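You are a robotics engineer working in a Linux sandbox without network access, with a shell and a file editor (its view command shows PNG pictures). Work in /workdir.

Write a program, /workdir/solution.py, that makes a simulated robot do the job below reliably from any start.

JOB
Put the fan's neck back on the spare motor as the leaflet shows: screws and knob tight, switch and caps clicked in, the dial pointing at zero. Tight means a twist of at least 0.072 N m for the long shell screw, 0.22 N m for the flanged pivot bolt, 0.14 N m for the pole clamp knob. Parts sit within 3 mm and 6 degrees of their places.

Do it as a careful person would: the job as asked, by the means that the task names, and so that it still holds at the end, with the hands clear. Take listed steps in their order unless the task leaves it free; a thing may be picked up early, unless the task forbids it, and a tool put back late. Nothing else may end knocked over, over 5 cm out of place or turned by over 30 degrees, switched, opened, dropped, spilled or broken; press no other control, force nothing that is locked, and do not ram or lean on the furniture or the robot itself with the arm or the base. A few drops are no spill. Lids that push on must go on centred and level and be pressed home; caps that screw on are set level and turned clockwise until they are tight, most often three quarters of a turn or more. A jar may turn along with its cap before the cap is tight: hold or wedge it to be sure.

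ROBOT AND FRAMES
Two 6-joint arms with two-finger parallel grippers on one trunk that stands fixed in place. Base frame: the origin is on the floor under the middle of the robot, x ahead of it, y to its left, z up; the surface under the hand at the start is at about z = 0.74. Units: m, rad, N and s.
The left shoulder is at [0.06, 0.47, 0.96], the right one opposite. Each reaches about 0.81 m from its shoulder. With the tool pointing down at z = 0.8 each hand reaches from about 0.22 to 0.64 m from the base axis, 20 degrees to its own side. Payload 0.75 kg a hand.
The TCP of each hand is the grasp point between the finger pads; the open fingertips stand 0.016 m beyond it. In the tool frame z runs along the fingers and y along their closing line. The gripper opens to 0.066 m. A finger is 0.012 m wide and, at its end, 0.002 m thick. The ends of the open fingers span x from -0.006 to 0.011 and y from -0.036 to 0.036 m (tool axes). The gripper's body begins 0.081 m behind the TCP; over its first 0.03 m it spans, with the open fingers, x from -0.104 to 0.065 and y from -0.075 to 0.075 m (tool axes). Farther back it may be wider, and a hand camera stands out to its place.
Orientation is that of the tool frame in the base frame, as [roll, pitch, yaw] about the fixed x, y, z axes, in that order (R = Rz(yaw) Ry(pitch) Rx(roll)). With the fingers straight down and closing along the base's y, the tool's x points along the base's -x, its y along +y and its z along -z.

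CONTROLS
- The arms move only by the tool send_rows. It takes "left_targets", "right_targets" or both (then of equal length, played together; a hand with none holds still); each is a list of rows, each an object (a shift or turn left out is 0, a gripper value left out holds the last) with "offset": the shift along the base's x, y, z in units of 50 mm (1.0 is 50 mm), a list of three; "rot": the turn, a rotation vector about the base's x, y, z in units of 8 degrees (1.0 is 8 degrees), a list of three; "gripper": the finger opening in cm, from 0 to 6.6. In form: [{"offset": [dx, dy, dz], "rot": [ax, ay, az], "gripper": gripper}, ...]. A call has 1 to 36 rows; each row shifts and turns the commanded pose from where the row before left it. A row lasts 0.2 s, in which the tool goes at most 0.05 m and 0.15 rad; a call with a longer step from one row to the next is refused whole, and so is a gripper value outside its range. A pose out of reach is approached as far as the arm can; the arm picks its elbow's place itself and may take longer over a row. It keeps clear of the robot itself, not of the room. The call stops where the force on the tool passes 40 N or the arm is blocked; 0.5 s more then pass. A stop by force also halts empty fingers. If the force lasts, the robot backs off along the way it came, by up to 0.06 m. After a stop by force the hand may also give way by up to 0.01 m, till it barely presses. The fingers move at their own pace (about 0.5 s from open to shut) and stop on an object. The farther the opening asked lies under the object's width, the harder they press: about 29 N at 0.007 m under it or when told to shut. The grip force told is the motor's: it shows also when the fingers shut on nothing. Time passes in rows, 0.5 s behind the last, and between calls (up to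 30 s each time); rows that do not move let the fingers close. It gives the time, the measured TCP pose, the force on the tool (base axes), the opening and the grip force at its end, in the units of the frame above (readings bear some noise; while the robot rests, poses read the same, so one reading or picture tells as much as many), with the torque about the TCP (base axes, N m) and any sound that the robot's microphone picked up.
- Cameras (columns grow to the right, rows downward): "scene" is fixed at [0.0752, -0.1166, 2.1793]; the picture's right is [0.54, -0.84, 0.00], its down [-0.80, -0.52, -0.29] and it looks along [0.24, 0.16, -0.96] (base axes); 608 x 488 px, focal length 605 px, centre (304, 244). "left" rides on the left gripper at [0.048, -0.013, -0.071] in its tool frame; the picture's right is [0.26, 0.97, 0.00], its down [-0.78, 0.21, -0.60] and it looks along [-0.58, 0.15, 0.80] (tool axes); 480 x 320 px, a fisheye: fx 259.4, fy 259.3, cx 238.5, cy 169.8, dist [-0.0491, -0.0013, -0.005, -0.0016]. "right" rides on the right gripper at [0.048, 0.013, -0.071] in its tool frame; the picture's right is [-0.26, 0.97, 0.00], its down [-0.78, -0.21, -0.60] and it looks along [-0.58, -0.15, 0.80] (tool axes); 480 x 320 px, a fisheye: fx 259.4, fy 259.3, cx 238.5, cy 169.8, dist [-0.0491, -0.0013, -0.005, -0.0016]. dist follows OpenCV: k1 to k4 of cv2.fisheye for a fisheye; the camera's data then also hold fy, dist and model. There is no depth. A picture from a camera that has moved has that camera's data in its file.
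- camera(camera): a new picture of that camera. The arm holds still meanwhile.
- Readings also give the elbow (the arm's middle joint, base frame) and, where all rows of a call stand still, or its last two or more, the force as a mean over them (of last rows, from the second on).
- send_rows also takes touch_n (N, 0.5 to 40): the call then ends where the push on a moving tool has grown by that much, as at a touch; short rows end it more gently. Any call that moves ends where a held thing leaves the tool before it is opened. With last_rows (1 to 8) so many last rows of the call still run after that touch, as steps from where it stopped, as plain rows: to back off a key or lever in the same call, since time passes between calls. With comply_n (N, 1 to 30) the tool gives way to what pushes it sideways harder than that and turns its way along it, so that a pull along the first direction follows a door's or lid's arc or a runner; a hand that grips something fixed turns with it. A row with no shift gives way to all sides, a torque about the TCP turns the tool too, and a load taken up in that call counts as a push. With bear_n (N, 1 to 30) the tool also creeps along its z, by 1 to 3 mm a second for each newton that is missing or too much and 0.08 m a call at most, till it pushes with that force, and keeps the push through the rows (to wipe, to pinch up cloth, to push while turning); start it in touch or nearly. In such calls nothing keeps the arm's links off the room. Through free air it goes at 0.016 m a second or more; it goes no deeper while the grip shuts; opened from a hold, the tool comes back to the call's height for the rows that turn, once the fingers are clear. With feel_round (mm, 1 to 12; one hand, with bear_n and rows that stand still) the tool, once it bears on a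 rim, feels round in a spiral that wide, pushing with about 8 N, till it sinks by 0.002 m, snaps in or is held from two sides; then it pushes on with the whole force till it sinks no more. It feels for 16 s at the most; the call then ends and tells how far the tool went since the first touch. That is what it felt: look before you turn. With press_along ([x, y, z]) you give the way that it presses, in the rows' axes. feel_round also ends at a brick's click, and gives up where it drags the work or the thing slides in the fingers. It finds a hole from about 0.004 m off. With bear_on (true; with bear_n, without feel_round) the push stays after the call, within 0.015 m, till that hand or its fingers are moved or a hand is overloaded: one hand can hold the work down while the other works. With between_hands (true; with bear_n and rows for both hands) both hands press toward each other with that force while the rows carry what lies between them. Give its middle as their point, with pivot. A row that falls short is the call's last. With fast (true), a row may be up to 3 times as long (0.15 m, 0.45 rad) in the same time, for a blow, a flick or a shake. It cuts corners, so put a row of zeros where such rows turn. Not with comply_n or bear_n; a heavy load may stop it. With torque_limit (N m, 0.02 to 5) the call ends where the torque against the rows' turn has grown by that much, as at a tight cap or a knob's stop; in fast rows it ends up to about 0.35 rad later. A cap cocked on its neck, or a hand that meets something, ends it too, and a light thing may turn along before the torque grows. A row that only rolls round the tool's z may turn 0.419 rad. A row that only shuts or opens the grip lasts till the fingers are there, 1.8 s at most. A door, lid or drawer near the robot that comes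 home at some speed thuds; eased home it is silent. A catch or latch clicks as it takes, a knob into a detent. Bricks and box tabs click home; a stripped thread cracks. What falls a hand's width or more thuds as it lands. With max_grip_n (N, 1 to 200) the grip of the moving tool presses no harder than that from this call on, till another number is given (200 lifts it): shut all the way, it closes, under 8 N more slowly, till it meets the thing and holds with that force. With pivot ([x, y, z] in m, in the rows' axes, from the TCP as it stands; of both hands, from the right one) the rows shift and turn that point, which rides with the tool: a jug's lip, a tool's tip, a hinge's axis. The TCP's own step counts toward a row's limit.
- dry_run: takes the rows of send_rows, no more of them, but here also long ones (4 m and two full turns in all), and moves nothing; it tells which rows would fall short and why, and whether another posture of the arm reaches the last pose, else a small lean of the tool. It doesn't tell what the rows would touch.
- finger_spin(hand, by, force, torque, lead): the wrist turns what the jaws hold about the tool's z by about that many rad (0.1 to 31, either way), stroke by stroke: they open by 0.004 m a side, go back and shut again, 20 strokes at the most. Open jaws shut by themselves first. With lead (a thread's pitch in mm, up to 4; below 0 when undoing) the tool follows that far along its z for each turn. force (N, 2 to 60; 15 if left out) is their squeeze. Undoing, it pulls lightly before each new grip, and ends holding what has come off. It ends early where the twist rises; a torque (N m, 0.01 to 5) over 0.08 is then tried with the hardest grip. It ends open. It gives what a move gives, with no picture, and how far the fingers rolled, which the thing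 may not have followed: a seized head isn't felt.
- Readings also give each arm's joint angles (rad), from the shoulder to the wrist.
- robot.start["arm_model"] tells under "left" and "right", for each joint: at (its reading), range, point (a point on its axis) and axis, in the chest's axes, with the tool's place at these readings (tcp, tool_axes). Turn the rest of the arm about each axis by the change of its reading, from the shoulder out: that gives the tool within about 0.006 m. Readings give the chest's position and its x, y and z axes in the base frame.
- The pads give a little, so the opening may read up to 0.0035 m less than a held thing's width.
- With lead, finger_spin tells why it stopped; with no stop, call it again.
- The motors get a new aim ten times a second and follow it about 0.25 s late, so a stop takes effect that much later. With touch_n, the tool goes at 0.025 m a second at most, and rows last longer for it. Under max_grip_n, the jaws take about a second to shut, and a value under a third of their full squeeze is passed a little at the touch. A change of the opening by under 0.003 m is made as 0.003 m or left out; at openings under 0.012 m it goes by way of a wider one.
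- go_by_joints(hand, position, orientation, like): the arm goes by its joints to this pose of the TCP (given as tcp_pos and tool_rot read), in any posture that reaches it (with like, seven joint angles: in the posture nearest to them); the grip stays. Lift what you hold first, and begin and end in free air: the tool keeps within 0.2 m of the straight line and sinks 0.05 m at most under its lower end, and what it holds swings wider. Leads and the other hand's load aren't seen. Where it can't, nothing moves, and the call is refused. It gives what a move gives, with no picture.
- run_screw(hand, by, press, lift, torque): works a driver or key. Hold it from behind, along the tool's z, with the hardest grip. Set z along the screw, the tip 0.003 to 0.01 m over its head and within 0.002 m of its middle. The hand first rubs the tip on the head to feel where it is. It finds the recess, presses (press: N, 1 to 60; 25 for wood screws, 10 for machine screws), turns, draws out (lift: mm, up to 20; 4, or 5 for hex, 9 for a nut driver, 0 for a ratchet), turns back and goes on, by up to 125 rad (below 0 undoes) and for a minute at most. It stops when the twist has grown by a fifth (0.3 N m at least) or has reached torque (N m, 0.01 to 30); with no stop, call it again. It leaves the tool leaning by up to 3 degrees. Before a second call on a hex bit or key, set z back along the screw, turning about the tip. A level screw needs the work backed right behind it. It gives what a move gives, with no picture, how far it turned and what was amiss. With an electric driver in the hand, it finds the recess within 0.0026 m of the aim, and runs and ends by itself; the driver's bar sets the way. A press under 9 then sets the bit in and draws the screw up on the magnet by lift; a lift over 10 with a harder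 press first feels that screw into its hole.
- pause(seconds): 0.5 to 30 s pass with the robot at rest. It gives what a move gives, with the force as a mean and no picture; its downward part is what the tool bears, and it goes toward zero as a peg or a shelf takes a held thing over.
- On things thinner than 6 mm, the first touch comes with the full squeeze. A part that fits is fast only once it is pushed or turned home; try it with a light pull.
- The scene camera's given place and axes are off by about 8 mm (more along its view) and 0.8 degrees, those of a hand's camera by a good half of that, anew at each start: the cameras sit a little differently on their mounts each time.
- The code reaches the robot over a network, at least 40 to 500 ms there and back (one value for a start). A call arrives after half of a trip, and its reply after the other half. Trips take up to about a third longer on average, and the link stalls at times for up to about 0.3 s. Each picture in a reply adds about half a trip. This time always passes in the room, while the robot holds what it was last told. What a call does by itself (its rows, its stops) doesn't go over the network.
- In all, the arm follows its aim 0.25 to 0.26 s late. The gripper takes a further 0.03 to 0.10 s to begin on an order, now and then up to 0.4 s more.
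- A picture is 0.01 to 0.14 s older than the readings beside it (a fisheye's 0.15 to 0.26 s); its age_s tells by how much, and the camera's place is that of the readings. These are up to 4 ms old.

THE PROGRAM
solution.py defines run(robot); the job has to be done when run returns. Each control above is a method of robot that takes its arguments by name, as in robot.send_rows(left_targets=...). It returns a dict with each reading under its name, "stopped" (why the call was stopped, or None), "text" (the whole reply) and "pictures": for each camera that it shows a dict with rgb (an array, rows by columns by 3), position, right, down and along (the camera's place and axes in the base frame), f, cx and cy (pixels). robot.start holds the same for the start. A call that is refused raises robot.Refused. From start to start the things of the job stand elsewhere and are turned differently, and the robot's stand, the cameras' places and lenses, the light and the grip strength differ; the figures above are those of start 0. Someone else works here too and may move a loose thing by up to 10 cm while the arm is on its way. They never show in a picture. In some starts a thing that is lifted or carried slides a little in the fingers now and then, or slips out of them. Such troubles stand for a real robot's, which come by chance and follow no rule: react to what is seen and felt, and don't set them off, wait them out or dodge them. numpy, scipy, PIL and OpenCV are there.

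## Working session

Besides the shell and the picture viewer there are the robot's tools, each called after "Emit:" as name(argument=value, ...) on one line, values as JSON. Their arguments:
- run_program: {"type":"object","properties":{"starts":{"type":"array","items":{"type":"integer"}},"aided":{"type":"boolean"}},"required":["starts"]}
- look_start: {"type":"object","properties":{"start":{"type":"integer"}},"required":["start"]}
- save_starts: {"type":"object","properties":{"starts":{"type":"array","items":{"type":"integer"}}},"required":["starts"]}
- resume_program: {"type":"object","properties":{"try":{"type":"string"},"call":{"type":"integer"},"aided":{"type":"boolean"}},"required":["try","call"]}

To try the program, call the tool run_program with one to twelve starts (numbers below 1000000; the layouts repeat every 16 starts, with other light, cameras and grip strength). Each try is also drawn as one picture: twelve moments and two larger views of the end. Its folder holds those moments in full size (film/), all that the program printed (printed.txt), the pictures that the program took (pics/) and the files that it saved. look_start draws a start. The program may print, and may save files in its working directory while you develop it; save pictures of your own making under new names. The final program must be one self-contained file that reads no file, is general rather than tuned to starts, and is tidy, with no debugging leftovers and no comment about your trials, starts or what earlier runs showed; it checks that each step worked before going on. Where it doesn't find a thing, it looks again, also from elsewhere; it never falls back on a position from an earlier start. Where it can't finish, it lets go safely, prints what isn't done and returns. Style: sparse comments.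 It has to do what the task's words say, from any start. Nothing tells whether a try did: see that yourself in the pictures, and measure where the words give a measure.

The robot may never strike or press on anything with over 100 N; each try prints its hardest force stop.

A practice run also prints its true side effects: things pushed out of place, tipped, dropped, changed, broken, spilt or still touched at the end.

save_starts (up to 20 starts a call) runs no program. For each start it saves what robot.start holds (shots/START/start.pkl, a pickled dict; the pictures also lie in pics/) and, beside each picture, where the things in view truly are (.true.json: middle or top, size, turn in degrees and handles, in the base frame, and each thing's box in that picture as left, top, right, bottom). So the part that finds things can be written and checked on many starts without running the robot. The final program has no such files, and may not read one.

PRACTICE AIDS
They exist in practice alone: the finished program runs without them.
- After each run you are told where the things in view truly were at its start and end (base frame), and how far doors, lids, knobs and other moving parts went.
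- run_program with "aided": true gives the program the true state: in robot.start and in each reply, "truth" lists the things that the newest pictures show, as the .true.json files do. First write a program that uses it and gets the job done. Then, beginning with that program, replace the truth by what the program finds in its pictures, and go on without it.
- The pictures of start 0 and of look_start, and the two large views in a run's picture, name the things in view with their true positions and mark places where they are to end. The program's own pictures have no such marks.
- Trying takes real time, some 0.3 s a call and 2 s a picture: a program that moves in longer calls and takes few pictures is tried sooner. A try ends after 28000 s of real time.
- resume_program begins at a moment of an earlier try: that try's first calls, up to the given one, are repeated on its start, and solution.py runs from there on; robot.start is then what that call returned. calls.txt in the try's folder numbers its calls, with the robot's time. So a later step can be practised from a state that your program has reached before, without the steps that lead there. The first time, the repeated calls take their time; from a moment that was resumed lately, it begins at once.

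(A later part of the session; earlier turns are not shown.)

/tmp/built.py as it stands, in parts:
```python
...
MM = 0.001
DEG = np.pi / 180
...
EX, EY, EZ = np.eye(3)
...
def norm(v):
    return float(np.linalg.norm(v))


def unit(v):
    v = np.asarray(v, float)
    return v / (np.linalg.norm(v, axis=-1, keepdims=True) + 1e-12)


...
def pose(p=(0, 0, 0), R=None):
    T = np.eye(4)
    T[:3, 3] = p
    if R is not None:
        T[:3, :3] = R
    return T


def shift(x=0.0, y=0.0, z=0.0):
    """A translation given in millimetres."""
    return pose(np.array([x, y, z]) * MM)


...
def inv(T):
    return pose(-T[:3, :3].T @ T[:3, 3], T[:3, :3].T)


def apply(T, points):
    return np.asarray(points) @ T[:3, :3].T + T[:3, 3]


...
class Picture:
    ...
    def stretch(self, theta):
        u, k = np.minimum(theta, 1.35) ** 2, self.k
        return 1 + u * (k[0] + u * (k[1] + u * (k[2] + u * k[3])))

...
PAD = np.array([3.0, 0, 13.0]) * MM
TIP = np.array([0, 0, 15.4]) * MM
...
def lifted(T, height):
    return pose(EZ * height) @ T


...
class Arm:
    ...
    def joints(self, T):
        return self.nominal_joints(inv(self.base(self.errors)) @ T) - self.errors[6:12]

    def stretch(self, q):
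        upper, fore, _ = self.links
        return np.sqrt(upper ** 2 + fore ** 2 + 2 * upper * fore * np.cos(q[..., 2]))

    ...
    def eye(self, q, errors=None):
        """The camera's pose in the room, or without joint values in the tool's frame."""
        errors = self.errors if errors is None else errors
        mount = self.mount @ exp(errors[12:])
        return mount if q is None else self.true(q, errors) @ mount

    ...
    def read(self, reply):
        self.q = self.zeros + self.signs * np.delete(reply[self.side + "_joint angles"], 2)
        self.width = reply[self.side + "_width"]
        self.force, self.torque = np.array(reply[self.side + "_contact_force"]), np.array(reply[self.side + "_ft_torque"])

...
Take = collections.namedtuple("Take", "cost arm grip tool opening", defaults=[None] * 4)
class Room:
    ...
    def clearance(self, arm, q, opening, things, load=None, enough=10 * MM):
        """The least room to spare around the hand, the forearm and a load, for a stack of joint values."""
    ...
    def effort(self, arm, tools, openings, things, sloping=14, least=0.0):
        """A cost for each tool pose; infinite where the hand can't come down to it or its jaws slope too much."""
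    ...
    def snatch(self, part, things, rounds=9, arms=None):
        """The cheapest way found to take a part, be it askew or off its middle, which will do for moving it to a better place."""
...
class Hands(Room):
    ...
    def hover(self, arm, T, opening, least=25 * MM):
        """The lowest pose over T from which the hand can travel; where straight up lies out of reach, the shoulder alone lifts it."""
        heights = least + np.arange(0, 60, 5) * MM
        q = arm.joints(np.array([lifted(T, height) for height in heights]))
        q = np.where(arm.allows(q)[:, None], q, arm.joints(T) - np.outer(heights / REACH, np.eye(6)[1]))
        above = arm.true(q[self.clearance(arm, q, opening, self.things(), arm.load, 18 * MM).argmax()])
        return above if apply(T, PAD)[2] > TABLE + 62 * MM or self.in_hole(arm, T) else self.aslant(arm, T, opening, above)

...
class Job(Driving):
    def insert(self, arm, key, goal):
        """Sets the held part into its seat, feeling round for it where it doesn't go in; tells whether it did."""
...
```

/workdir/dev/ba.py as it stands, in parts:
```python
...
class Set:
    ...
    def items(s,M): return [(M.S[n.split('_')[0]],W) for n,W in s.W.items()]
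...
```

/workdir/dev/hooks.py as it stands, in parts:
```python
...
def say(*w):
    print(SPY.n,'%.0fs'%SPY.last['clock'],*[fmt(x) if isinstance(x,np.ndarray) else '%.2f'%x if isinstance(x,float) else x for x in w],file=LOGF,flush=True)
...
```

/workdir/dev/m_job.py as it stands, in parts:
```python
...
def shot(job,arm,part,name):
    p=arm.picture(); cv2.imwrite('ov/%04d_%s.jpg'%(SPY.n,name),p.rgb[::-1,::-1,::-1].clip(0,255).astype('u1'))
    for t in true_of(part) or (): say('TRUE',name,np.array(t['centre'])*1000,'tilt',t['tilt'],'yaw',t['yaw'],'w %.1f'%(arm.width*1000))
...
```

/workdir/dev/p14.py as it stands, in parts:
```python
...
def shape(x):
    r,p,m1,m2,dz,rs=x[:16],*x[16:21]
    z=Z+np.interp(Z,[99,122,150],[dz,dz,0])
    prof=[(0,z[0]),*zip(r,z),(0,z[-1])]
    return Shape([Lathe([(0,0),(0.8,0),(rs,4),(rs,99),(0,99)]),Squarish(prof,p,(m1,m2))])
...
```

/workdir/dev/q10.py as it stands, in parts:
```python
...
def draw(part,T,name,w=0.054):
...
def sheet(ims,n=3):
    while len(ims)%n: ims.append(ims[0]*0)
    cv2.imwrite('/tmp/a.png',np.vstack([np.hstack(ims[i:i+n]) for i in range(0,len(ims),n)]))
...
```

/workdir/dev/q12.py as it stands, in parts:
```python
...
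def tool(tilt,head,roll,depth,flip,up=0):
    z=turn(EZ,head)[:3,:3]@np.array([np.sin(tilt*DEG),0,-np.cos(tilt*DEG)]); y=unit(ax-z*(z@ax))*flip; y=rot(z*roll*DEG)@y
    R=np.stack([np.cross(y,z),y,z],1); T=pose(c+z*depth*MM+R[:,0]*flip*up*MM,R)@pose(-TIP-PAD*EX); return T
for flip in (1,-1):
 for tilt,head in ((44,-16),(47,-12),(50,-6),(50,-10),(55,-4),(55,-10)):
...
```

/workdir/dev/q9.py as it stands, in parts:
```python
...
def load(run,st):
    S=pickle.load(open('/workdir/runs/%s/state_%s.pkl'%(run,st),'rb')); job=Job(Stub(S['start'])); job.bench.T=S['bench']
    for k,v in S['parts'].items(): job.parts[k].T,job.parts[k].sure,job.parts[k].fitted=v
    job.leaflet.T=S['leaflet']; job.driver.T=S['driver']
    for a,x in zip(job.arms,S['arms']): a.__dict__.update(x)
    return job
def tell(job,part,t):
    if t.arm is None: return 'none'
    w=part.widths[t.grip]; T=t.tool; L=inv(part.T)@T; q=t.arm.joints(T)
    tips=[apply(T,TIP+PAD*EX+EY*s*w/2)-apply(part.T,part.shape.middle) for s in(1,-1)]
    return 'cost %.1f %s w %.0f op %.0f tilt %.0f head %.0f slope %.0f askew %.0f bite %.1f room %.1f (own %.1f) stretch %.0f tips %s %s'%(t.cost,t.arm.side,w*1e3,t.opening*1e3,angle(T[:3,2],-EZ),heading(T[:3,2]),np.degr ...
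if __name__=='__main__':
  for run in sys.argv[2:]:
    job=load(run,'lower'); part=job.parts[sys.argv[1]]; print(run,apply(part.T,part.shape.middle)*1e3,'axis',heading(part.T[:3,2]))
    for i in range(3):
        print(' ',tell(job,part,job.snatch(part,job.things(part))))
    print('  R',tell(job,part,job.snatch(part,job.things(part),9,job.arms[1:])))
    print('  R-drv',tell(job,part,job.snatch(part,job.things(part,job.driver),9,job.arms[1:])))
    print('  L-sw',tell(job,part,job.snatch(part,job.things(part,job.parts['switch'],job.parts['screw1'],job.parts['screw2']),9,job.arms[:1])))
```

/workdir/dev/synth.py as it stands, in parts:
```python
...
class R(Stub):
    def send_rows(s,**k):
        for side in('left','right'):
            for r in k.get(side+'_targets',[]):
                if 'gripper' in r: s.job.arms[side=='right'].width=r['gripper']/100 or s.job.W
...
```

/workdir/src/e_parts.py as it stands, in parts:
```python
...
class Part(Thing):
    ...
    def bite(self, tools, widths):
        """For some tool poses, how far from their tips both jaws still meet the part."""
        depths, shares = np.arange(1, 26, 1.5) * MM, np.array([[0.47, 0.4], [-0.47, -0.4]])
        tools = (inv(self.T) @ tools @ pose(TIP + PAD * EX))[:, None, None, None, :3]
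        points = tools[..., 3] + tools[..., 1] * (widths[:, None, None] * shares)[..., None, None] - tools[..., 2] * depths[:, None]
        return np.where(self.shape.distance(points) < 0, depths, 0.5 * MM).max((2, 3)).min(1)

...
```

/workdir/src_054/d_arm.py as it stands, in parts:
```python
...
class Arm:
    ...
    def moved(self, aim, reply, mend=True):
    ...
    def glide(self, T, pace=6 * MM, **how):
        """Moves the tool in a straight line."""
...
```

View /tmp/a.png

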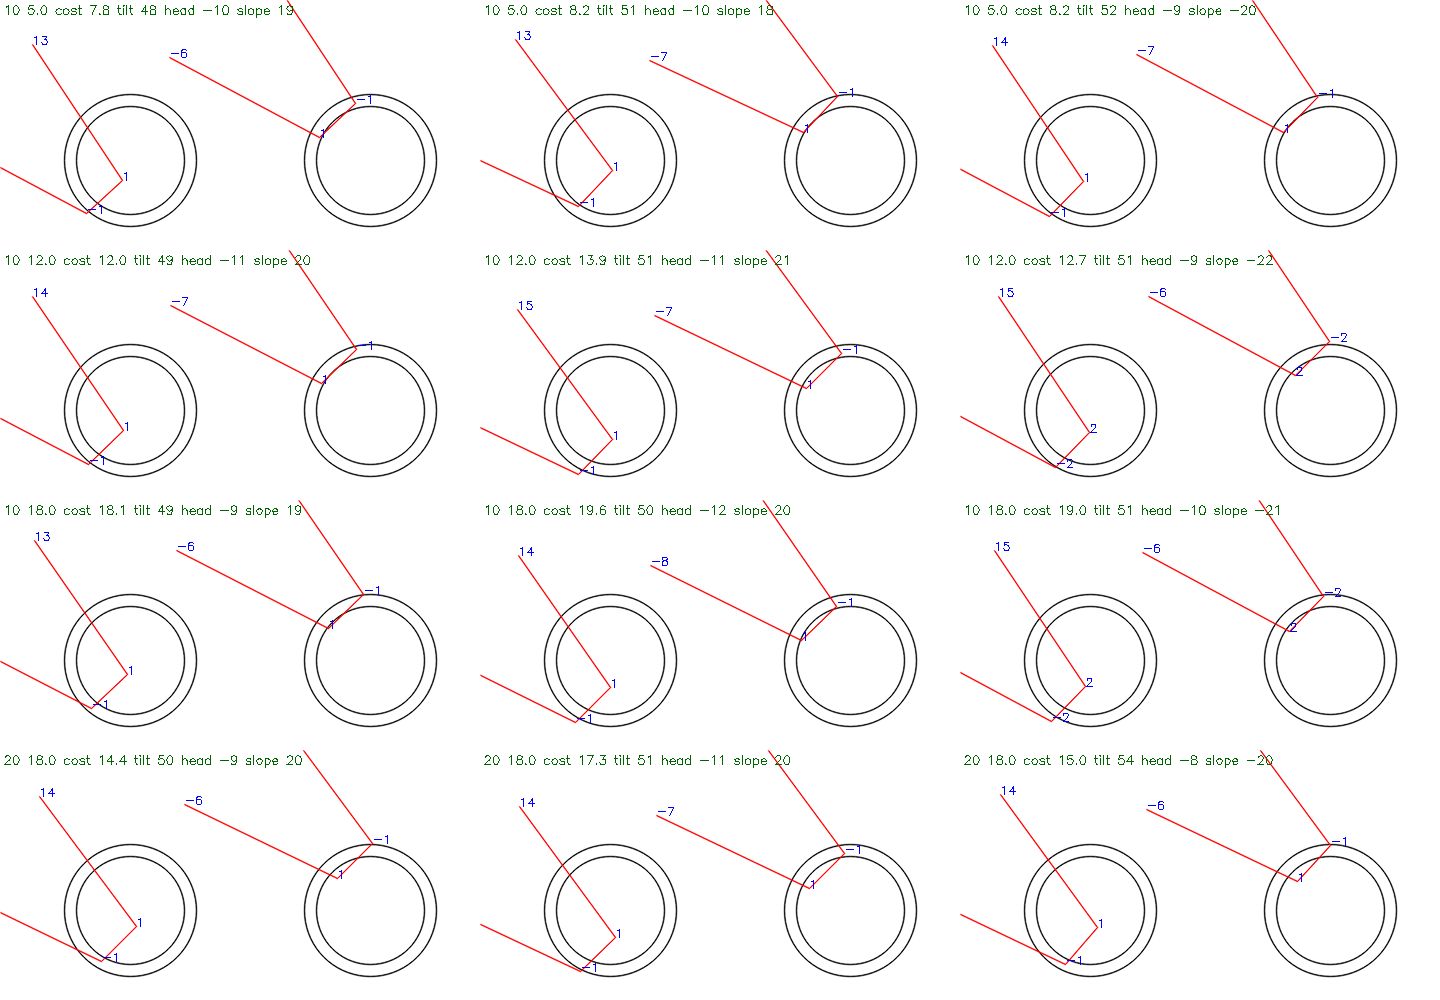

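```bash
cd /workdir/dev; export OMP_NUM_THREADS=1 OPENBLAS_NUM_THREADS=1; python - <<'EOF'
s=open('q12.py').read(); s=s[:s.index('for flip in')]
s+='''
if __name__=='__main__':
 for flip in (1,-1):
  for tilt,head in ((46,-10),(49,-7),(52,-5),(55,-3)):
   for roll in (-3,-9):
    T=tool(tilt,head,roll,-2,flip); out=''
    for P in (T,lifted(T,0.035)):
        q=arm.joints(P); sp={k:job.clearance(arm,q[None],0.066,[(s,A)],enough=0.02)[0]*1e3 for k,s,A in named}; tb=job.clearance(arm,q[None],0.066,[],enough=0.02)[0]*1e3
        out+=' | str %.0f tb %.0f '%(arm.stretch(q)*1e3,tb)+' '.join('%s %d'%(k,round(v)) for k,v in sp.items() if v<min(3,tb-0.01))
    print(flip,tilt,head,roll,'slope %.0f ask %.0f bite %.1f'%(T[2,1]/DEG,np.degrees(np.arccos(abs(T[:3,1]@ax))),part.bite(T[None],np.array([0.052]))[0]*1e3),out)
'''
open('q12.py','w').write(s)
EOF
python q12.py; python - <<'EOF'
import sys; sys.path.insert(0,'.')
from q9 import *
job=load('056_start204','take'); part=job.parts['sleeve']
w=part.widths>0.05; G=part.grips[w]@pose(PAD); print(w.sum()); print(np.c_[G[:,:3,3]*1e3,G[:,:3,2],G[:,:3,1]].round(2)[::3])
EOF
```

```text
1 46 -10 -3 slope -12 ask 14 bite 8.5  | str 594 tb 20 b18 -4 | str 592 tb 20 b18 -4 b20 1
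1 46 -10 -9 slope -16 ask 17 bite 8.5  | str 594 tb 16 sleeve 3 b18 -4 | str 592 tb 20 b18 -4 b19 3
1 49 -7 -3 slope -11 ask 13 bite 8.5  | str 593 tb 20 b18 -1 | str 591 tb 20 b18 -1 b20 2
1 49 -7 -9 slope -15 ask 15 bite 8.5  | str 593 tb 19 sleeve 3 b18 -1 | str 591 tb 20 b18 -1
1 52 -5 -3 slope -9 ask 12 bite 8.5  | str 592 tb 20 screw2 1 b18 1 | str 589 tb 20 b18 1
1 52 -5 -9 slope -14 ask 15 bite 8.5  | str 592 tb 20 sleeve 3 b7 2 b18 2 | str 589 tb 20 b18 2
1 55 -3 -3 slope -8 ask 11 bite 10.0  | str 592 tb 20 screw1 3 screw2 -3 | str 589 tb 20 
1 55 -3 -9 slope -13 ask 14 bite 8.5  | str 592 tb 20 screw2 2 b7 3 | str 588 tb 20 
-1 46 -10 -3 slope 12 ask 14 bite 8.5  | str 592 tb 20 b18 -3 | str 590 tb 20 b18 -3 b20 3
-1 46 -10 -9 slope 16 ask 17 bite 8.5  | str 592 tb 14 sleeve 3 b18 -2 | str 590 tb 20 b18 -2
-1 49 -7 -3 slope 11 ask 13 bite 8.5  | str 592 tb 6 screw1 2 screw2 1 b18 0 | str 589 tb 20 b18 0
-1 49 -7 -9 slope 15 ask 15 bite 8.5  | str 592 tb 14 sleeve 3 b18 1 | str 589 tb 20 b18 1
-1 52 -5 -3 slope 9 ask 12 bite 8.5  | str 591 tb -7  | str 588 tb 20 b18 2
-1 52 -5 -9 slope 14 ask 15 bite 8.5  | str 591 tb -6  | str 588 tb 20 
-1 55 -3 -3 slope 8 ask 11 bite 10.0  | str 591 tb -15  | str 587 tb 20 
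-1 55 -3 -9 slope 13 ask 14 bite 8.5  | str 591 tb -14  | str 588 tb 20 capacitor 0
96
[[11.    0.    0.    0.   -1.    0.    0.    0.    1.  ]
 [11.    0.    0.    0.38 -0.92  0.    0.    0.    1.  ]
 [11.    0.    0.    0.71 -0.71  0.    0.    0.    1.  ]
 [11.    0.    0.    0.92 -0.38  0.    0.    0.    1.  ]
 [11.    0.    0.    1.   -0.    0.    0.    0.    1.  ]
 [11.    0.    0.    0.92  0.38 -0.    0.    0.    1.  ]
 [11.    0.    0.    0.71  0.71 -0.    0.    0.    1.  ]
 [11.    0.    0.    0.38  0.92 -0.    0.    0.    1.  ]
 [11.    0.    0.    0.    1.   -0.    0.    0.    1.  ]
 [11.    0.    0.   -0.38  0.92 -0.    0.    0.    1.  ]
 [11.    0.    0.   -0.71  0.71 -0.    0.    0.    1.  ]
 [11.    0.    0.   -0.92  0.38 -0.    0.    0.    1.  ]
 [11.    0.    0.   -1.    0.   -0.    0.    0.    1.  ]
 [11.    0.    0.   -0.92 -0.38  0.    0.    0.    1.  ]
 [11.    0.    0.   -0.71 -0.71  0.    0.    0.    1.  ]
 [11.    0.    0.   -0.38 -0.92  0.    0.    0.    1.  ]
 [11.    0.    0.    0.   -1.    0.   -0.   -0.   -1.  ]
 [11.    0.    0.   -0.38 -0.92  0.   -0.   -0.   -1.  ]
 [11.    0.    0.   -0.71 -0.71  0.   -0.   -0.   -1.  ]
 [11.    0.    0.   -0.92 -0.38  0.   -0.   -0.   -1.  ]
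 [11.    0.    0.   -1.   -0.    0.   -0.   -0.   -1.  ]
 [11.    0.    0.   -0.92  0.38  0.   -0.   -0.   -1.  ]
 [11.    0.    0.   -0.71  0.71  0.   -0.   -0.   -1.  ]
 [11.    0.    0.   -0.38  0.92 -0.   -0.   -0.   -1.  ]
 [11.    0.    0.   -0.    1.   -0.   -0.   -0.   -1.  ]
 [11.    0.    0.    0.38  0.92 -0.   -0.   -0.   -1.  ]
 [11.    0.    0.    0.71  0.71 -0.   -0.   -0.   -1.  ]
 [11.    0.    0.    0.92  0.38 -0.   -0.   -0.   -1.  ]
 [11.    0.    0.    1.    0.   -0.   -0.   -0.   -1.  ]
 [11.    0.    0.    0.92 -0.38 -0.   -0.   -0.   -1.  ]
 [11.    0.    0.    0.71 -0.71 -0.   -0.   -0.   -1.  ]
 [11.    0.    0.    0.38 -0.92  0.   -0.   -0.   -1.  ]]
```

```bash
cd /workdir/dev; export OMP_NUM_THREADS=1 OPENBLAS_NUM_THREADS=1; cat > q15.py <<'EOF'
from q12 import *
things=job.things(part)
def parts_of(T,op=0.064):
    q=arm.joints(T)[None]; qa=arm.joints(lifted(T,0.035))[None]; al=[*things,(part.shape,part.T)]
    return 'effort %.1f room %.1f above %.1f closed %.1f bite %.1f'%(job.effort(arm,T[None],op,al,32,-0.015)[0],job.clearance(arm,q,op,al)[0]*1e3,job.clearance(arm,qa,op,al)[0]*1e3,job.clearance(arm,q,0.052,things)[0]*1e3,part.bite(T[None],np.array([0.052]))[0]*1e3)
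for a in ((49,-7,-3,-2,-1),(49,-7,-6,-2,-1),(52,-5,-6,-2,1),(55,-3,-9,-2,1)): print(a,parts_of(tool(*a)))
t=job.snatch(part,things); print(tell(job,part,t),parts_of(t.tool,t.opening))
print(len(things),len(named)); 
T=tool(49,-7,-6,-2,-1)
for s,P in things: print(len(s.solids),(P[:3,3]*1e3).round(),job.clearance(arm,arm.joints(T)[None],0.064,[(s,P)])*1e3)
EOF
python q15.py
```

```text
(49, -7, -3, -2, -1) effort inf room -0.1 above -0.1 closed -3.1 bite 8.5
(49, -7, -6, -2, -1) effort inf room 0.4 above 0.4 closed -1.1 bite 8.5
(52, -5, -6, -2, 1) effort inf room 1.3 above 1.3 closed -0.2 bite 8.5
(55, -3, -9, -2, 1) effort inf room 2.0 above 4.1 closed 0.0 bite 8.5
cost 7.8 left w 52 op 66 tilt 48 head -10 slope 19 askew 19 bite 5.5 room 0.0 (own 0.0) stretch 585 tips [ -4. -24.   9.] [-11.  25.  -8.] effort 5.2 room 0.0 above 0.7 closed 0.7 bite 5.5
18 43
27 [523. 183. 740.] [0.37]
1 [667. 564. 740.] [9.69]
1 [0. 0. 0.] [9.69]
1 [ 536. -175.  746.] [9.69]
1 [523. 182. 797.] [9.69]
18 [436. 331. 740.] [9.69]
2 [539. 106. 754.] [9.69]
1 [316. 201. 740.] [9.69]
1 [504. -29. 740.] [8.96]
6 [400. 584. 740.] [9.69]
2 [569.  11. 744.] [3.07]
2 [569. -17. 744.] [3.74]
1 [394. -11. 740.] [9.69]
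3 [346.  30. 742.] [9.69]
2 [ 420. -264.  740.] [9.69]
1 [ 458. -155.  740.] [9.69]
3 [ 653. -106.  740.] [9.69]
2 [419. -70. 740.] [9.69]
```

```bash
cd /workdir/dev; export OMP_NUM_THREADS=1 OPENBLAS_NUM_THREADS=1; cat >> m_job.py <<'EOF'
def exp_soft(job,force,then=None):
    part,arm=job.parts['sleeve'],job.arms[0]; T=arm.tool; row={"offset":[0,0,0],"rot":[0,0,0]}
    def squeeze(f):
        arm.moved(arm.aim,arm.robot.send_rows(left_targets=[dict(row,gripper=0)]+[row]*3,max_grip_n=f)); shot(job,arm,part,'after%d'%f); say('force',SPY.last['left_finger_force'])
    squeeze(force)
    if then: squeeze(then)
    arm.held,arm.grasp=part,inv(arm.tool)@part.T
    try: arm.glide(job.hover(arm,arm.tool,0.052,30*MM),10*MM,rest=1)
    except Trouble as e: say('FAILED',e)
    shot(job,arm,part,'lifted'); squeeze(200); print(open('log.txt').read()); raise SystemExit
EOF
python mk.py m_job.py "dict(limit=1500, calls=900, steps=[], first='exp_soft(job,3)', by={s:dict(state=('056_start%d'%s,'grip')) for s in (204,220,1052,1036,1116,1068)})"; grep -n "def moved" -A22 ../src/d_arm.py; grep -h "STEP grip" ../runs/056_start{204,220,1052}/log.txt
```

```text
223:    def moved(self, aim, reply, mend=True):
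224-        self.read(reply)
225-        self.aim = aim
226-        self.clicked |= any(line.startswith("heard") and ("snap" in line or "click" in line) for line in reply["text"].splitlines())
227-        if reply["stopped"]:
228-            self.aim, self.way = self.q, np.zeros(6)
229-            self.snags.append(self.tool[:3, 3])
230-            if mend:
231-                with contextlib.suppress(self.robot.Refused):
232-                    self.jump(self.aim_for(self.q), mend=False)
233-            raise Trouble(f"the {self.side} arm was stopped")
234-
235-    def play(self, aims, opening=None, fast=False):
236-        """Sends joint aims as rows."""
237-        steps = []
238-        for a, b in zip([self.aim, *aims], aims):
239-            way = log(inv(self.nominal(a)) @ self.nominal(b))
240-            steps += list(np.linspace(a, b, 2 + int(max(norm(way[:3]) / 0.048, norm(way[3:]) / (0.42 if fast else 0.145))))[1:])
241-        for first in range(0, len(steps), 36):
242-            part = np.array(steps[first:first + 36])
243-            T = self.nominal(np.vstack([self.aim, part]))
244-            rows = [{"offset": ((B[:3, 3] - A[:3, 3]) / 0.05).round(9).tolist(),
245-                     "rot": (rotvec(B[:3, :3] @ A[:3, :3].T) / (8 * DEG)).round(9).tolist()} for A, B in zip(T, T[1:])]
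124 247s STEP grip real 440 cpu 42
125 288s STEP grip real 447 cpu 41
137 265s STEP grip real 454 cpu 46
```

Emit:
resume_program(try="056_start204", call=124, aided=true)

```text
start 204: the program ran to its end; ended at 261 s after 6 calls; force stops 0; side effects: none; picture: runs/058_start204/film.png
truly, at the start (base frame, m): toothed tilt ring middle [0.296, -0.024, 0.744], turned 44.0 degrees; lower neck shell middle [0.416, 0.333, 0.757], turned -118.0 degrees; black capacitor middle [0.49, -0.031, 0.755], turned -98.0 degrees; orange terminal block middle [0.303, 0.2, 0.752], turned 54.0 degrees; black pole sleeve middle [0.628, 0.032, 0.756], turned -171.0 degrees; upper neck shell middle [0.361, 0.579, 0.758], turned -83.0 degrees; red fibre washer middle [0.38, -0.013, 0.742], turned -93.0 degrees; rotary speed switch middle [0.498, 0.118, 0.754], turned 153.0 degrees; long shell screw middle [0.555, 0.008, 0.766], turned -90.0 degrees; long shell screw middle [0.555, -0.02, 0.766], turned -90.0 degrees; flanged pivot bolt middle [0.321, 0.035, 0.749], turned -100.0 degrees; grey pivot cap middle [0.442, -0.158, 0.747], turned -41.0 degrees; pointer dial middle [0.404, -0.072, 0.751], turned -119.0 degrees; rubber cord bush middle [0.403, -0.266, 0.749], turned -106.0 degrees; pole clamp knob middle [0.638, -0.11, 0.753], turned -64.0 degrees; yellow cross screwdriver middle [0.519, -0.175, 0.848], turned 83.0 degrees
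truly, at the end (base frame, m): toothed tilt ring middle [0.51, 0.179, 0.802], turned 104.0 degrees; lower neck shell middle [0.416, 0.333, 0.757], turned -118.0 degrees; black capacitor middle [0.49, -0.031, 0.755], turned -98.0 degrees; black pole sleeve middle [0.641, 0.012, 0.756], turned -147.0 degrees; upper neck shell middle [0.361, 0.579, 0.758], turned -83.0 degrees; red fibre washer middle [0.38, -0.013, 0.742], turned -93.0 degrees; rotary speed switch middle [0.498, 0.118, 0.754], turned 153.0 degrees; long shell screw middle [0.554, 0.009, 0.766], turned -84.0 degrees; long shell screw middle [0.555, -0.02, 0.766], turned -90.0 degrees; flanged pivot bolt middle [0.321, 0.035, 0.749], turned -100.0 degrees; grey pivot cap middle [0.442, -0.158, 0.747], turned -41.0 degrees; pointer dial middle [0.404, -0.072, 0.751], turned -119.0 degrees; rubber cord bush middle [0.403, -0.266, 0.749], turned -106.0 degrees; pole clamp knob middle [0.638, -0.11, 0.753], turned -64.0 degrees; yellow cross screwdriver middle [0.519, -0.175, 0.848], turned 83.0 degrees; new propeller middle [0.368, -0.566, 0.757], turned -40.0 degrees
126 255s TRUE after3 641.0,12.0,756.0 tilt 0 yaw -147.00 w 15.4
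126 255s force 2.40
128 259s TRUE lifted 641.0,12.0,756.0 tilt 0 yaw -147.00 w 0.0
130 261s TRUE after200 641.0,12.0,756.0 tilt 0 yaw -147.00 w 0.0
130 261s force 10.50

   shot(job,arm,part,'lifted'); squeeze(200); print(open('log.txt').read()); raise SystemExit
                                                                              ^^^^^^^^^^^^^^^^
SystemExit
```

```bash
cd /workdir/dev; export OMP_NUM_THREADS=1 OPENBLAS_NUM_THREADS=1; cat > q16.py <<'EOF'
from q10 import *
from scipy.optimize import differential_evolution as de
def setup(run,dx=0):
    global job,part,arm,c,ax
    job=load(run,'take'); part=job.parts['sleeve']; arm=job.arms[0]; part.T=shift(dx)@part.T; c=apply(part.T,part.shape.middle); ax=part.T[:3,2]*np.sign(part.T[1,2])
def tools(X,flip):
    tilt,head,roll,depth,up,lat=X; t,h=tilt*DEG,head*DEG
    z=np.stack([np.sin(t)*np.cos(h),np.sin(t)*np.sin(h),-np.cos(t)],-1); y=unit(ax-z*(z@ax)[:,None]); x=np.cross(y,z); r=(roll*DEG)[:,None]
    y,x=np.cos(r)*y-np.sin(r)*x,np.cos(r)*x+np.sin(r)*y
    T=np.zeros((len(t),4,4))+np.eye(4); T[:,:3,0],T[:,:3,1],T[:,:3,2]=x*flip,y*flip,z; T[:,:3,3]=c+(z*depth[:,None]+x*up[:,None]+y*lat[:,None])*MM
    return T@pose(-TIP-PAD*EX)
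def overlap(T):
    out=[]
    for end in (1,-1):
        P=(T[:,None,:3,:3]@(np.array([[x,0,15.6] for x in np.linspace(-3.4,8.6,5)])*MM)[None,:,:,None])[...,0]+T[:,None,:3,3]-c; y=T[:,None,:3,1]
        P=P+y*((end*0.0265-P@ax)/(y@ax))[...,None]; P=P-ax*(P@ax)[...,None]; out.append(np.linalg.norm(P,axis=-1)/MM)
    return out
def score(X,flip,things,slack):
    T=tools(X,flip); q=arm.joints(T); near,far=overlap(T)
    pen=np.maximum(q-arm.limits[1],0).sum(1)*1500+np.maximum(arm.stretch(q)/MM-597,0)*2
    pen+=3*np.maximum(-slack-job.clearance(arm,q,0.066,things)/MM,0)+3*np.maximum(-slack-job.clearance(arm,q,0.052,things)/MM,0)+3*np.maximum(1-job.clearance(arm,q,0.066,[(part.shape,part.T)])/MM,0)
    return far.mean(1)-15.9+pen
if __name__=='__main__':
  ims=[]
  for name,dx,drop,slack in (('as is',0,(),0),('slack2',0,(),2),('noscrews',0,('screw1','screw2'),0),('dx-6',-6,(),0),('dx-15',-15,(),0),('dx-30',-30,(),0)):
    setup(sys.argv[1],dx); things=job.things(part,*(job.parts[k] for k in drop))
    for flip in (1,-1):
        r=de(lambda X:score(X,flip,things,slack),[(30,70),(-25,10),(-25,15),(-12,6),(-12,12),(-5,5)],vectorized=True,updating='deferred',popsize=25,maxiter=70,seed=0,polish=False,tol=0)
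        T=tools(r.x[:,None],flip)[0]; print(name,flip,'overlap %.1f'%-r.fun,r.x.round(1),'q1 to limit %.3f'%(arm.limits[1][1]-arm.joints(T)[1]),tell(job,part,Take(0,arm,np.argmax(part.widths),T,0.066))[22:]); ims.append(draw(part,T,'%s %d %.1f'%(name,flip,-r.fun)))
  sheet(ims); print(arm.limits)
EOF
python q16.py 056_start204
```

```text
as is 1 overlap 3.5 [ 54.2  -8.7 -14.   -3.5   2.   -0.8] q1 to limit 0.000 66 tilt 54 head -9 slope -20 askew 20 bite 5.5 room 0.0 (own 1.2) stretch 581 tips [-7. 23. -8.] [ -1. -25.  10.]
as is -1 overlap 3.7 [ 50.2  -9.7 -12.9  -3.8   2.    0.7] q1 to limit 0.001 66 tilt 50 head -10 slope 19 askew 20 bite 7.0 room 0.0 (own 1.1) stretch 583 tips [ -1. -24.   9.] [-7. 25. -8.]
slack2 1 overlap 4.8 [ 52.8 -11.1  -5.6  -2.4   1.7  -4.7] q1 to limit 0.001 66 tilt 53 head -11 slope -15 askew 17 bite 5.5 room -2.0 (own 1.0) stretch 583 tips [-3. 21. -5.] [ -3. -30.   8.]
slack2 -1 overlap 4.4 [ 49.9  -9.8 -10.6  -3.5   2.8   1.3] q1 to limit 0.001 66 tilt 50 head -10 slope 18 askew 18 bite 7.0 room -1.6 (own 1.3) stretch 583 tips [ -2. -24.   8.] [-7. 26. -8.]
noscrews 1 overlap 4.9 [59.3 -8.1 -9.3 -2.6  2.3  1.4] q1 to limit 0.001 66 tilt 59 head -8 slope -16 askew 18 bite 7.0 room -3.6 (own 1.2) stretch 575 tips [-4. 26. -8.] [ -3. -24.   6.]
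noscrews -1 overlap 3.9 [ 50.3  -9.3 -12.2  -3.9   2.3   1.4] q1 to limit 0.000 66 tilt 50 head -9 slope 19 askew 19 bite 7.0 room 0.2 (own 1.1) stretch 583 tips [ -2. -23.   9.] [-8. 26. -8.]
dx-6 1 overlap 6.5 [ 50.1  -8.2 -10.9  -1.4   2.2   0.9] q1 to limit 0.000 66 tilt 50 head -8 slope -17 askew 17 bite 8.5 room 0.3 (own 1.1) stretch 584 tips [-6. 25. -9.] [  0. -24.   7.]
dx-6 -1 overlap 6.6 [ 47.8  -9.9 -10.5  -1.1   1.4   0.2] q1 to limit 0.001 66 tilt 48 head -10 slope 17 askew 18 bite 8.5 room 0.0 (own 1.4) stretch 585 tips [  1. -25.   8.] [-5. 25. -8.]
dx-15 1 overlap 10.2 [47.4 -8.8 -7.3  2.7  1.4 -1.1] q1 to limit 0.001 66 tilt 47 head -9 slope -15 askew 15 bite 13.0 room 0.2 (own 1.2) stretch 586 tips [-1. 23. -9.] [  3. -27.   4.]
dx-15 -1 overlap 10.2 [ 46.1 -10.2  -7.2   3.4  -0.4  -2.1] q1 to limit 0.000 66 tilt 46 head -10 slope 15 askew 16 bite 13.0 room 0.2 (own 1.0) stretch 586 tips [  5. -27.   5.] [ 1. 23. -8.]
dx-30 1 overlap 11.9 [ 39.3 -10.9  -4.1   4.7   1.8  -2.4] q1 to limit 0.001 66 tilt 39 head -11 slope -13 askew 14 bite 14.5 room 1.0 (own 1.0) stretch 591 tips [ -1.  22. -10.] [  4. -29.   2.]
dx-30 -1 overlap 11.7 [ 38.  -12.3  -4.7   5.3  -0.6  -2.2] q1 to limit 0.001 66 tilt 38 head -12 slope 13 askew 14 bite 14.5 room 1.4 (own 1.1) stretch 591 tips [  6. -28.   3.] [ 1. 23. -9.]
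[[-3.   -3.19 -0.11 -3.   -1.78 -3.  ]
 [ 3.   -0.16  2.86  3.    2.15  3.  ]]
```

View /tmp/a.png

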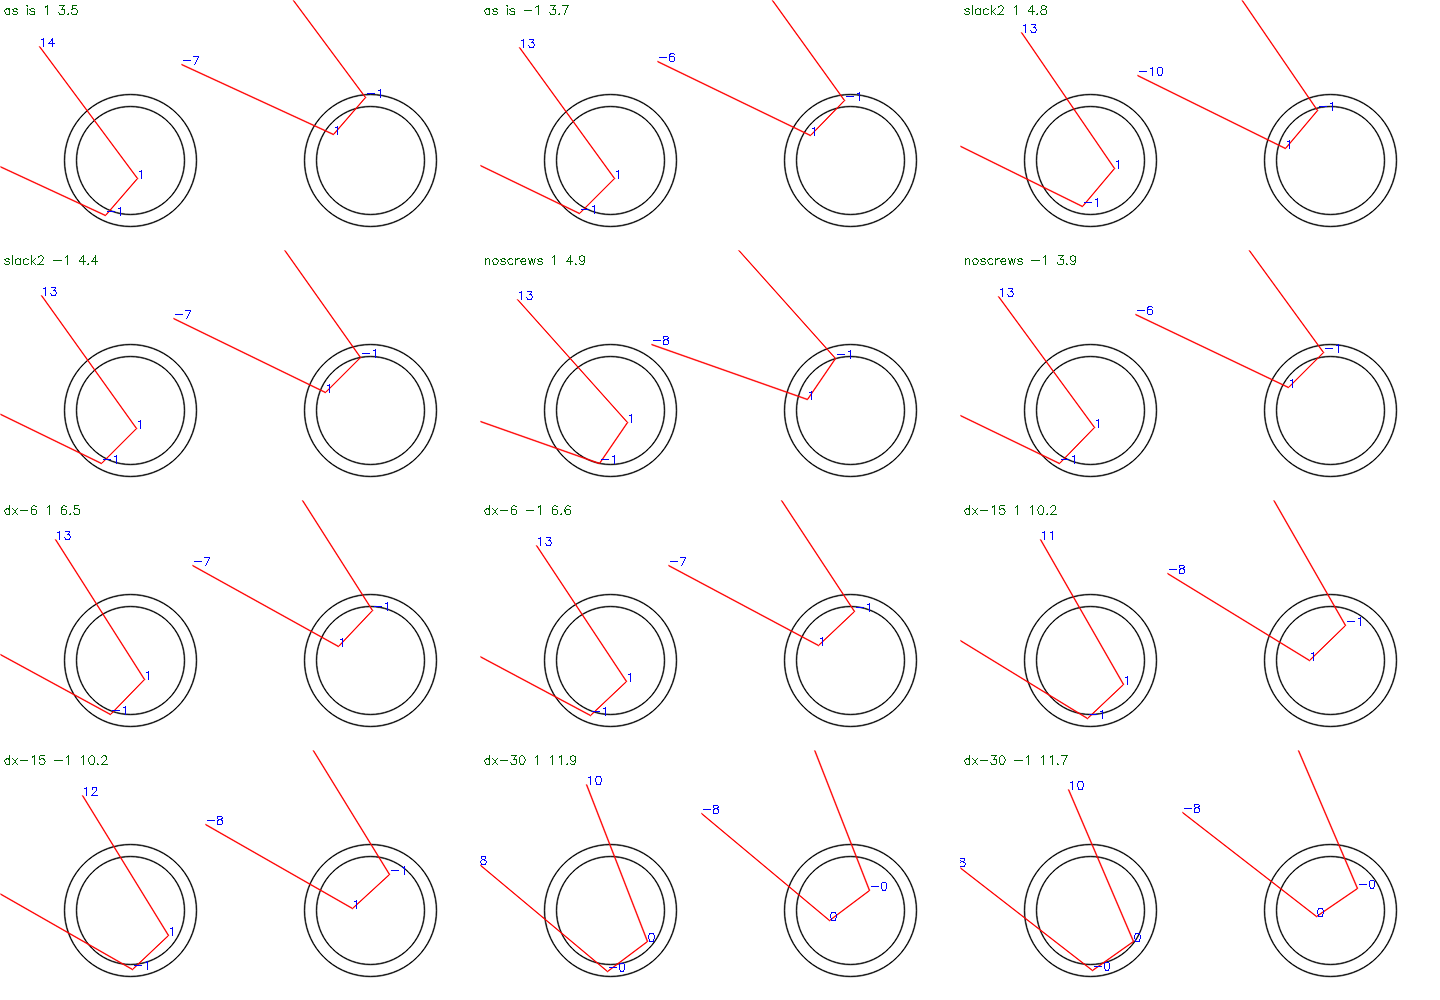

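```bash
cd /workdir/dev; export OMP_NUM_THREADS=1 OPENBLAS_NUM_THREADS=1; grep -h "route pole sleeve" ../runs/05[0-3]_*/log.txt ../runs/04[3-9]_*/log.txt | awk '{print $6,$7,$8,$10,$12,$14}' | sort -n | awk '$1>3.5' | tr '\n' ';'; echo; echo awkward others; grep -H " route " ../runs/05[0-3]_*/log.txt | sed -E 's/.*start([0-9]+).log.txt:[0-9]+ [0-9]+s route ([a-z ]+) ([0-9.inf]+) (.*)/\3 \1 \2 \4/' | sort -n | awk '$1>5{print $2%16, $0}' | cut -c1-90; grep -n "def regain" -A32 ../src/h_search.py
```

```text
inf left direct 90 -15 32;inf left direct 90 15 32;inf left direct 90 15 32;inf left direct 90 15 32;3.76 left via 13 -6 32;4.88 left via 25 -21 32;7.54 left via 50 -21 52;8.10 left via 48 22 52;8.43 left via 50 20 52;8.62 left via 49 19 52;9.12 left via 52 23 52;
awkward others
5 5.90 533 pivot bolt left via tilt 13 slope -3 w 8 open 20
2 6.59 530 pivot bolt left via tilt 10 slope -10 w 8 open 20
5 6.64 517 pivot bolt left via tilt 19 slope -9 w 8 open 21
12 6.95 524 switch left via tilt 17 slope 4 w 28 open 36
13 7.12 413 left shell screw left via tilt 8 slope -8 w 5 open 20
14 7.63 510 pivot bolt left via tilt 10 slope -3 w 21 open 28
3 8.21 547 pivot bolt right via tilt 35 slope 1 w 8 open 19
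3 8.24 531 pivot bolt right via tilt 34 slope -1 w 8 open 18
6 8.25 406 terminal block left via tilt 1 slope 0 w 31 open 38
7 8.36 503 clamp knob right via tilt 55 slope 16 w 30 open 43
12 8.43 412 pole sleeve left via tilt 50 slope 20 w 52 open 66
12 8.62 508 pole sleeve left via tilt 49 slope 19 w 52 open 66
14 8.66 414 right shell screw left via tilt 18 slope 11 w 8 open 18
7 8.90 407 clamp knob right via tilt 55 slope 17 w 30 open 43
1 8.98 401 left shell screw left via tilt 27 slope 1 w 5 open 25
12 9.12 524 pole sleeve left via tilt 52 slope 23 w 52 open 66
7 9.39 503 clamp knob right via tilt 55 slope 20 w 30 open 44
3 9.90 403 pivot bolt right via tilt 29 slope 25 w 21 open 36
3 11.01 515 pivot bolt right via tilt 31 slope -21 w 8 open 23
5 12.13 517 left shell screw left via tilt 17 slope 0 w 8 open 15
6 90 406 terminal block inf left direct tilt slope -57 w 13 open 20
6 90 406 terminal block inf left direct tilt slope 57 w 13 open 20
6 90 406 terminal block inf left direct tilt slope 57 w 13 open 20
10 90 410 pole sleeve inf left direct tilt slope -15 w 32 open 39
10 90 410 pole sleeve inf left direct tilt slope 15 w 32 open 39
10 90 410 pole sleeve inf left direct tilt slope 15 w 32 open 39
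10 90 410 pole sleeve inf left direct tilt slope 15 w 32 open 39
14 100 414 right shell screw inf left direct tilt slope -15 w 8 open 15
14 100 414 right shell screw inf left direct tilt slope -15 w 8 open 15
6 142 406 upper shell inf left direct tilt slope -10 w 14 open 21
6 142 406 upper shell inf left direct tilt slope -12 w 14 open 21
6 142 406 upper shell inf left direct tilt slope -13 w 14 open 21
6 142 406 upper shell inf left direct tilt slope -13 w 14 open 21
6 143 406 upper shell inf left direct tilt slope -12 w 14 open 21
6 144 406 upper shell inf left direct tilt slope -12 w 14 open 21
377:    def regain(self, part):
378-        """Finds a part that has been moved or dropped, and checks on its loose neighbours."""
379-        middle = apply(self.seat_of("lower") if part.T is None else part.T, part.shape.middle)
380-        for size, count in ((0.14, 3), (0.3, 6), (1.2, 14)):
381-            low, high, _ = self.patch(middle, size)
382-            before = {p: p.T for p in (part, *self.parts.values())
383-                      if p is part or p.T is not None and not p.fitted and np.all((p.T[:2, 3] > low + 0.03) & (p.T[:2, 3] < high - 0.03))}
384-            for p in before:
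385-                p.T = None
386-            found = self.seek(middle, size, count, strayed=part)
387-            for p, T in before.items():
388-                p.T = T if p.T is None else p.facing(p.T, AS_FOUND if T is None else T)
389-            if found:
390-                return
391-        raise Trouble(f"the {part.name} can't be found")
392-
393-    def survey(self):
394-        """Calibrates both arms on the cradle and finds all parts."""
395-        for arm in self.arms:
396-            arm.jump(self.parked(arm))
397-        pictures = self.calibrate(self.arms[0], 1) + self.calibrate(self.arms[1], -1)
398-        self.leaflet.T = self.bench.T @ shift(140, 340)
399-        self.seek(apply(self.bench.T, [-0.08, -0.15, 0]), 0.75, 14, pictures)
400-        for part in self.parts.values():
401-            if part.T is None:
402-                with contextlib.suppress(Trouble):
403-                    self.regain(part)
404-
405-    def calibrate(self, arm, side):
406-        known = self.bench.T
407-        for aside in (0, -0.05, 0.05):
408-            pictures = []
409-            for x, y, yaw, lean in HIGH_VIEWS:
```

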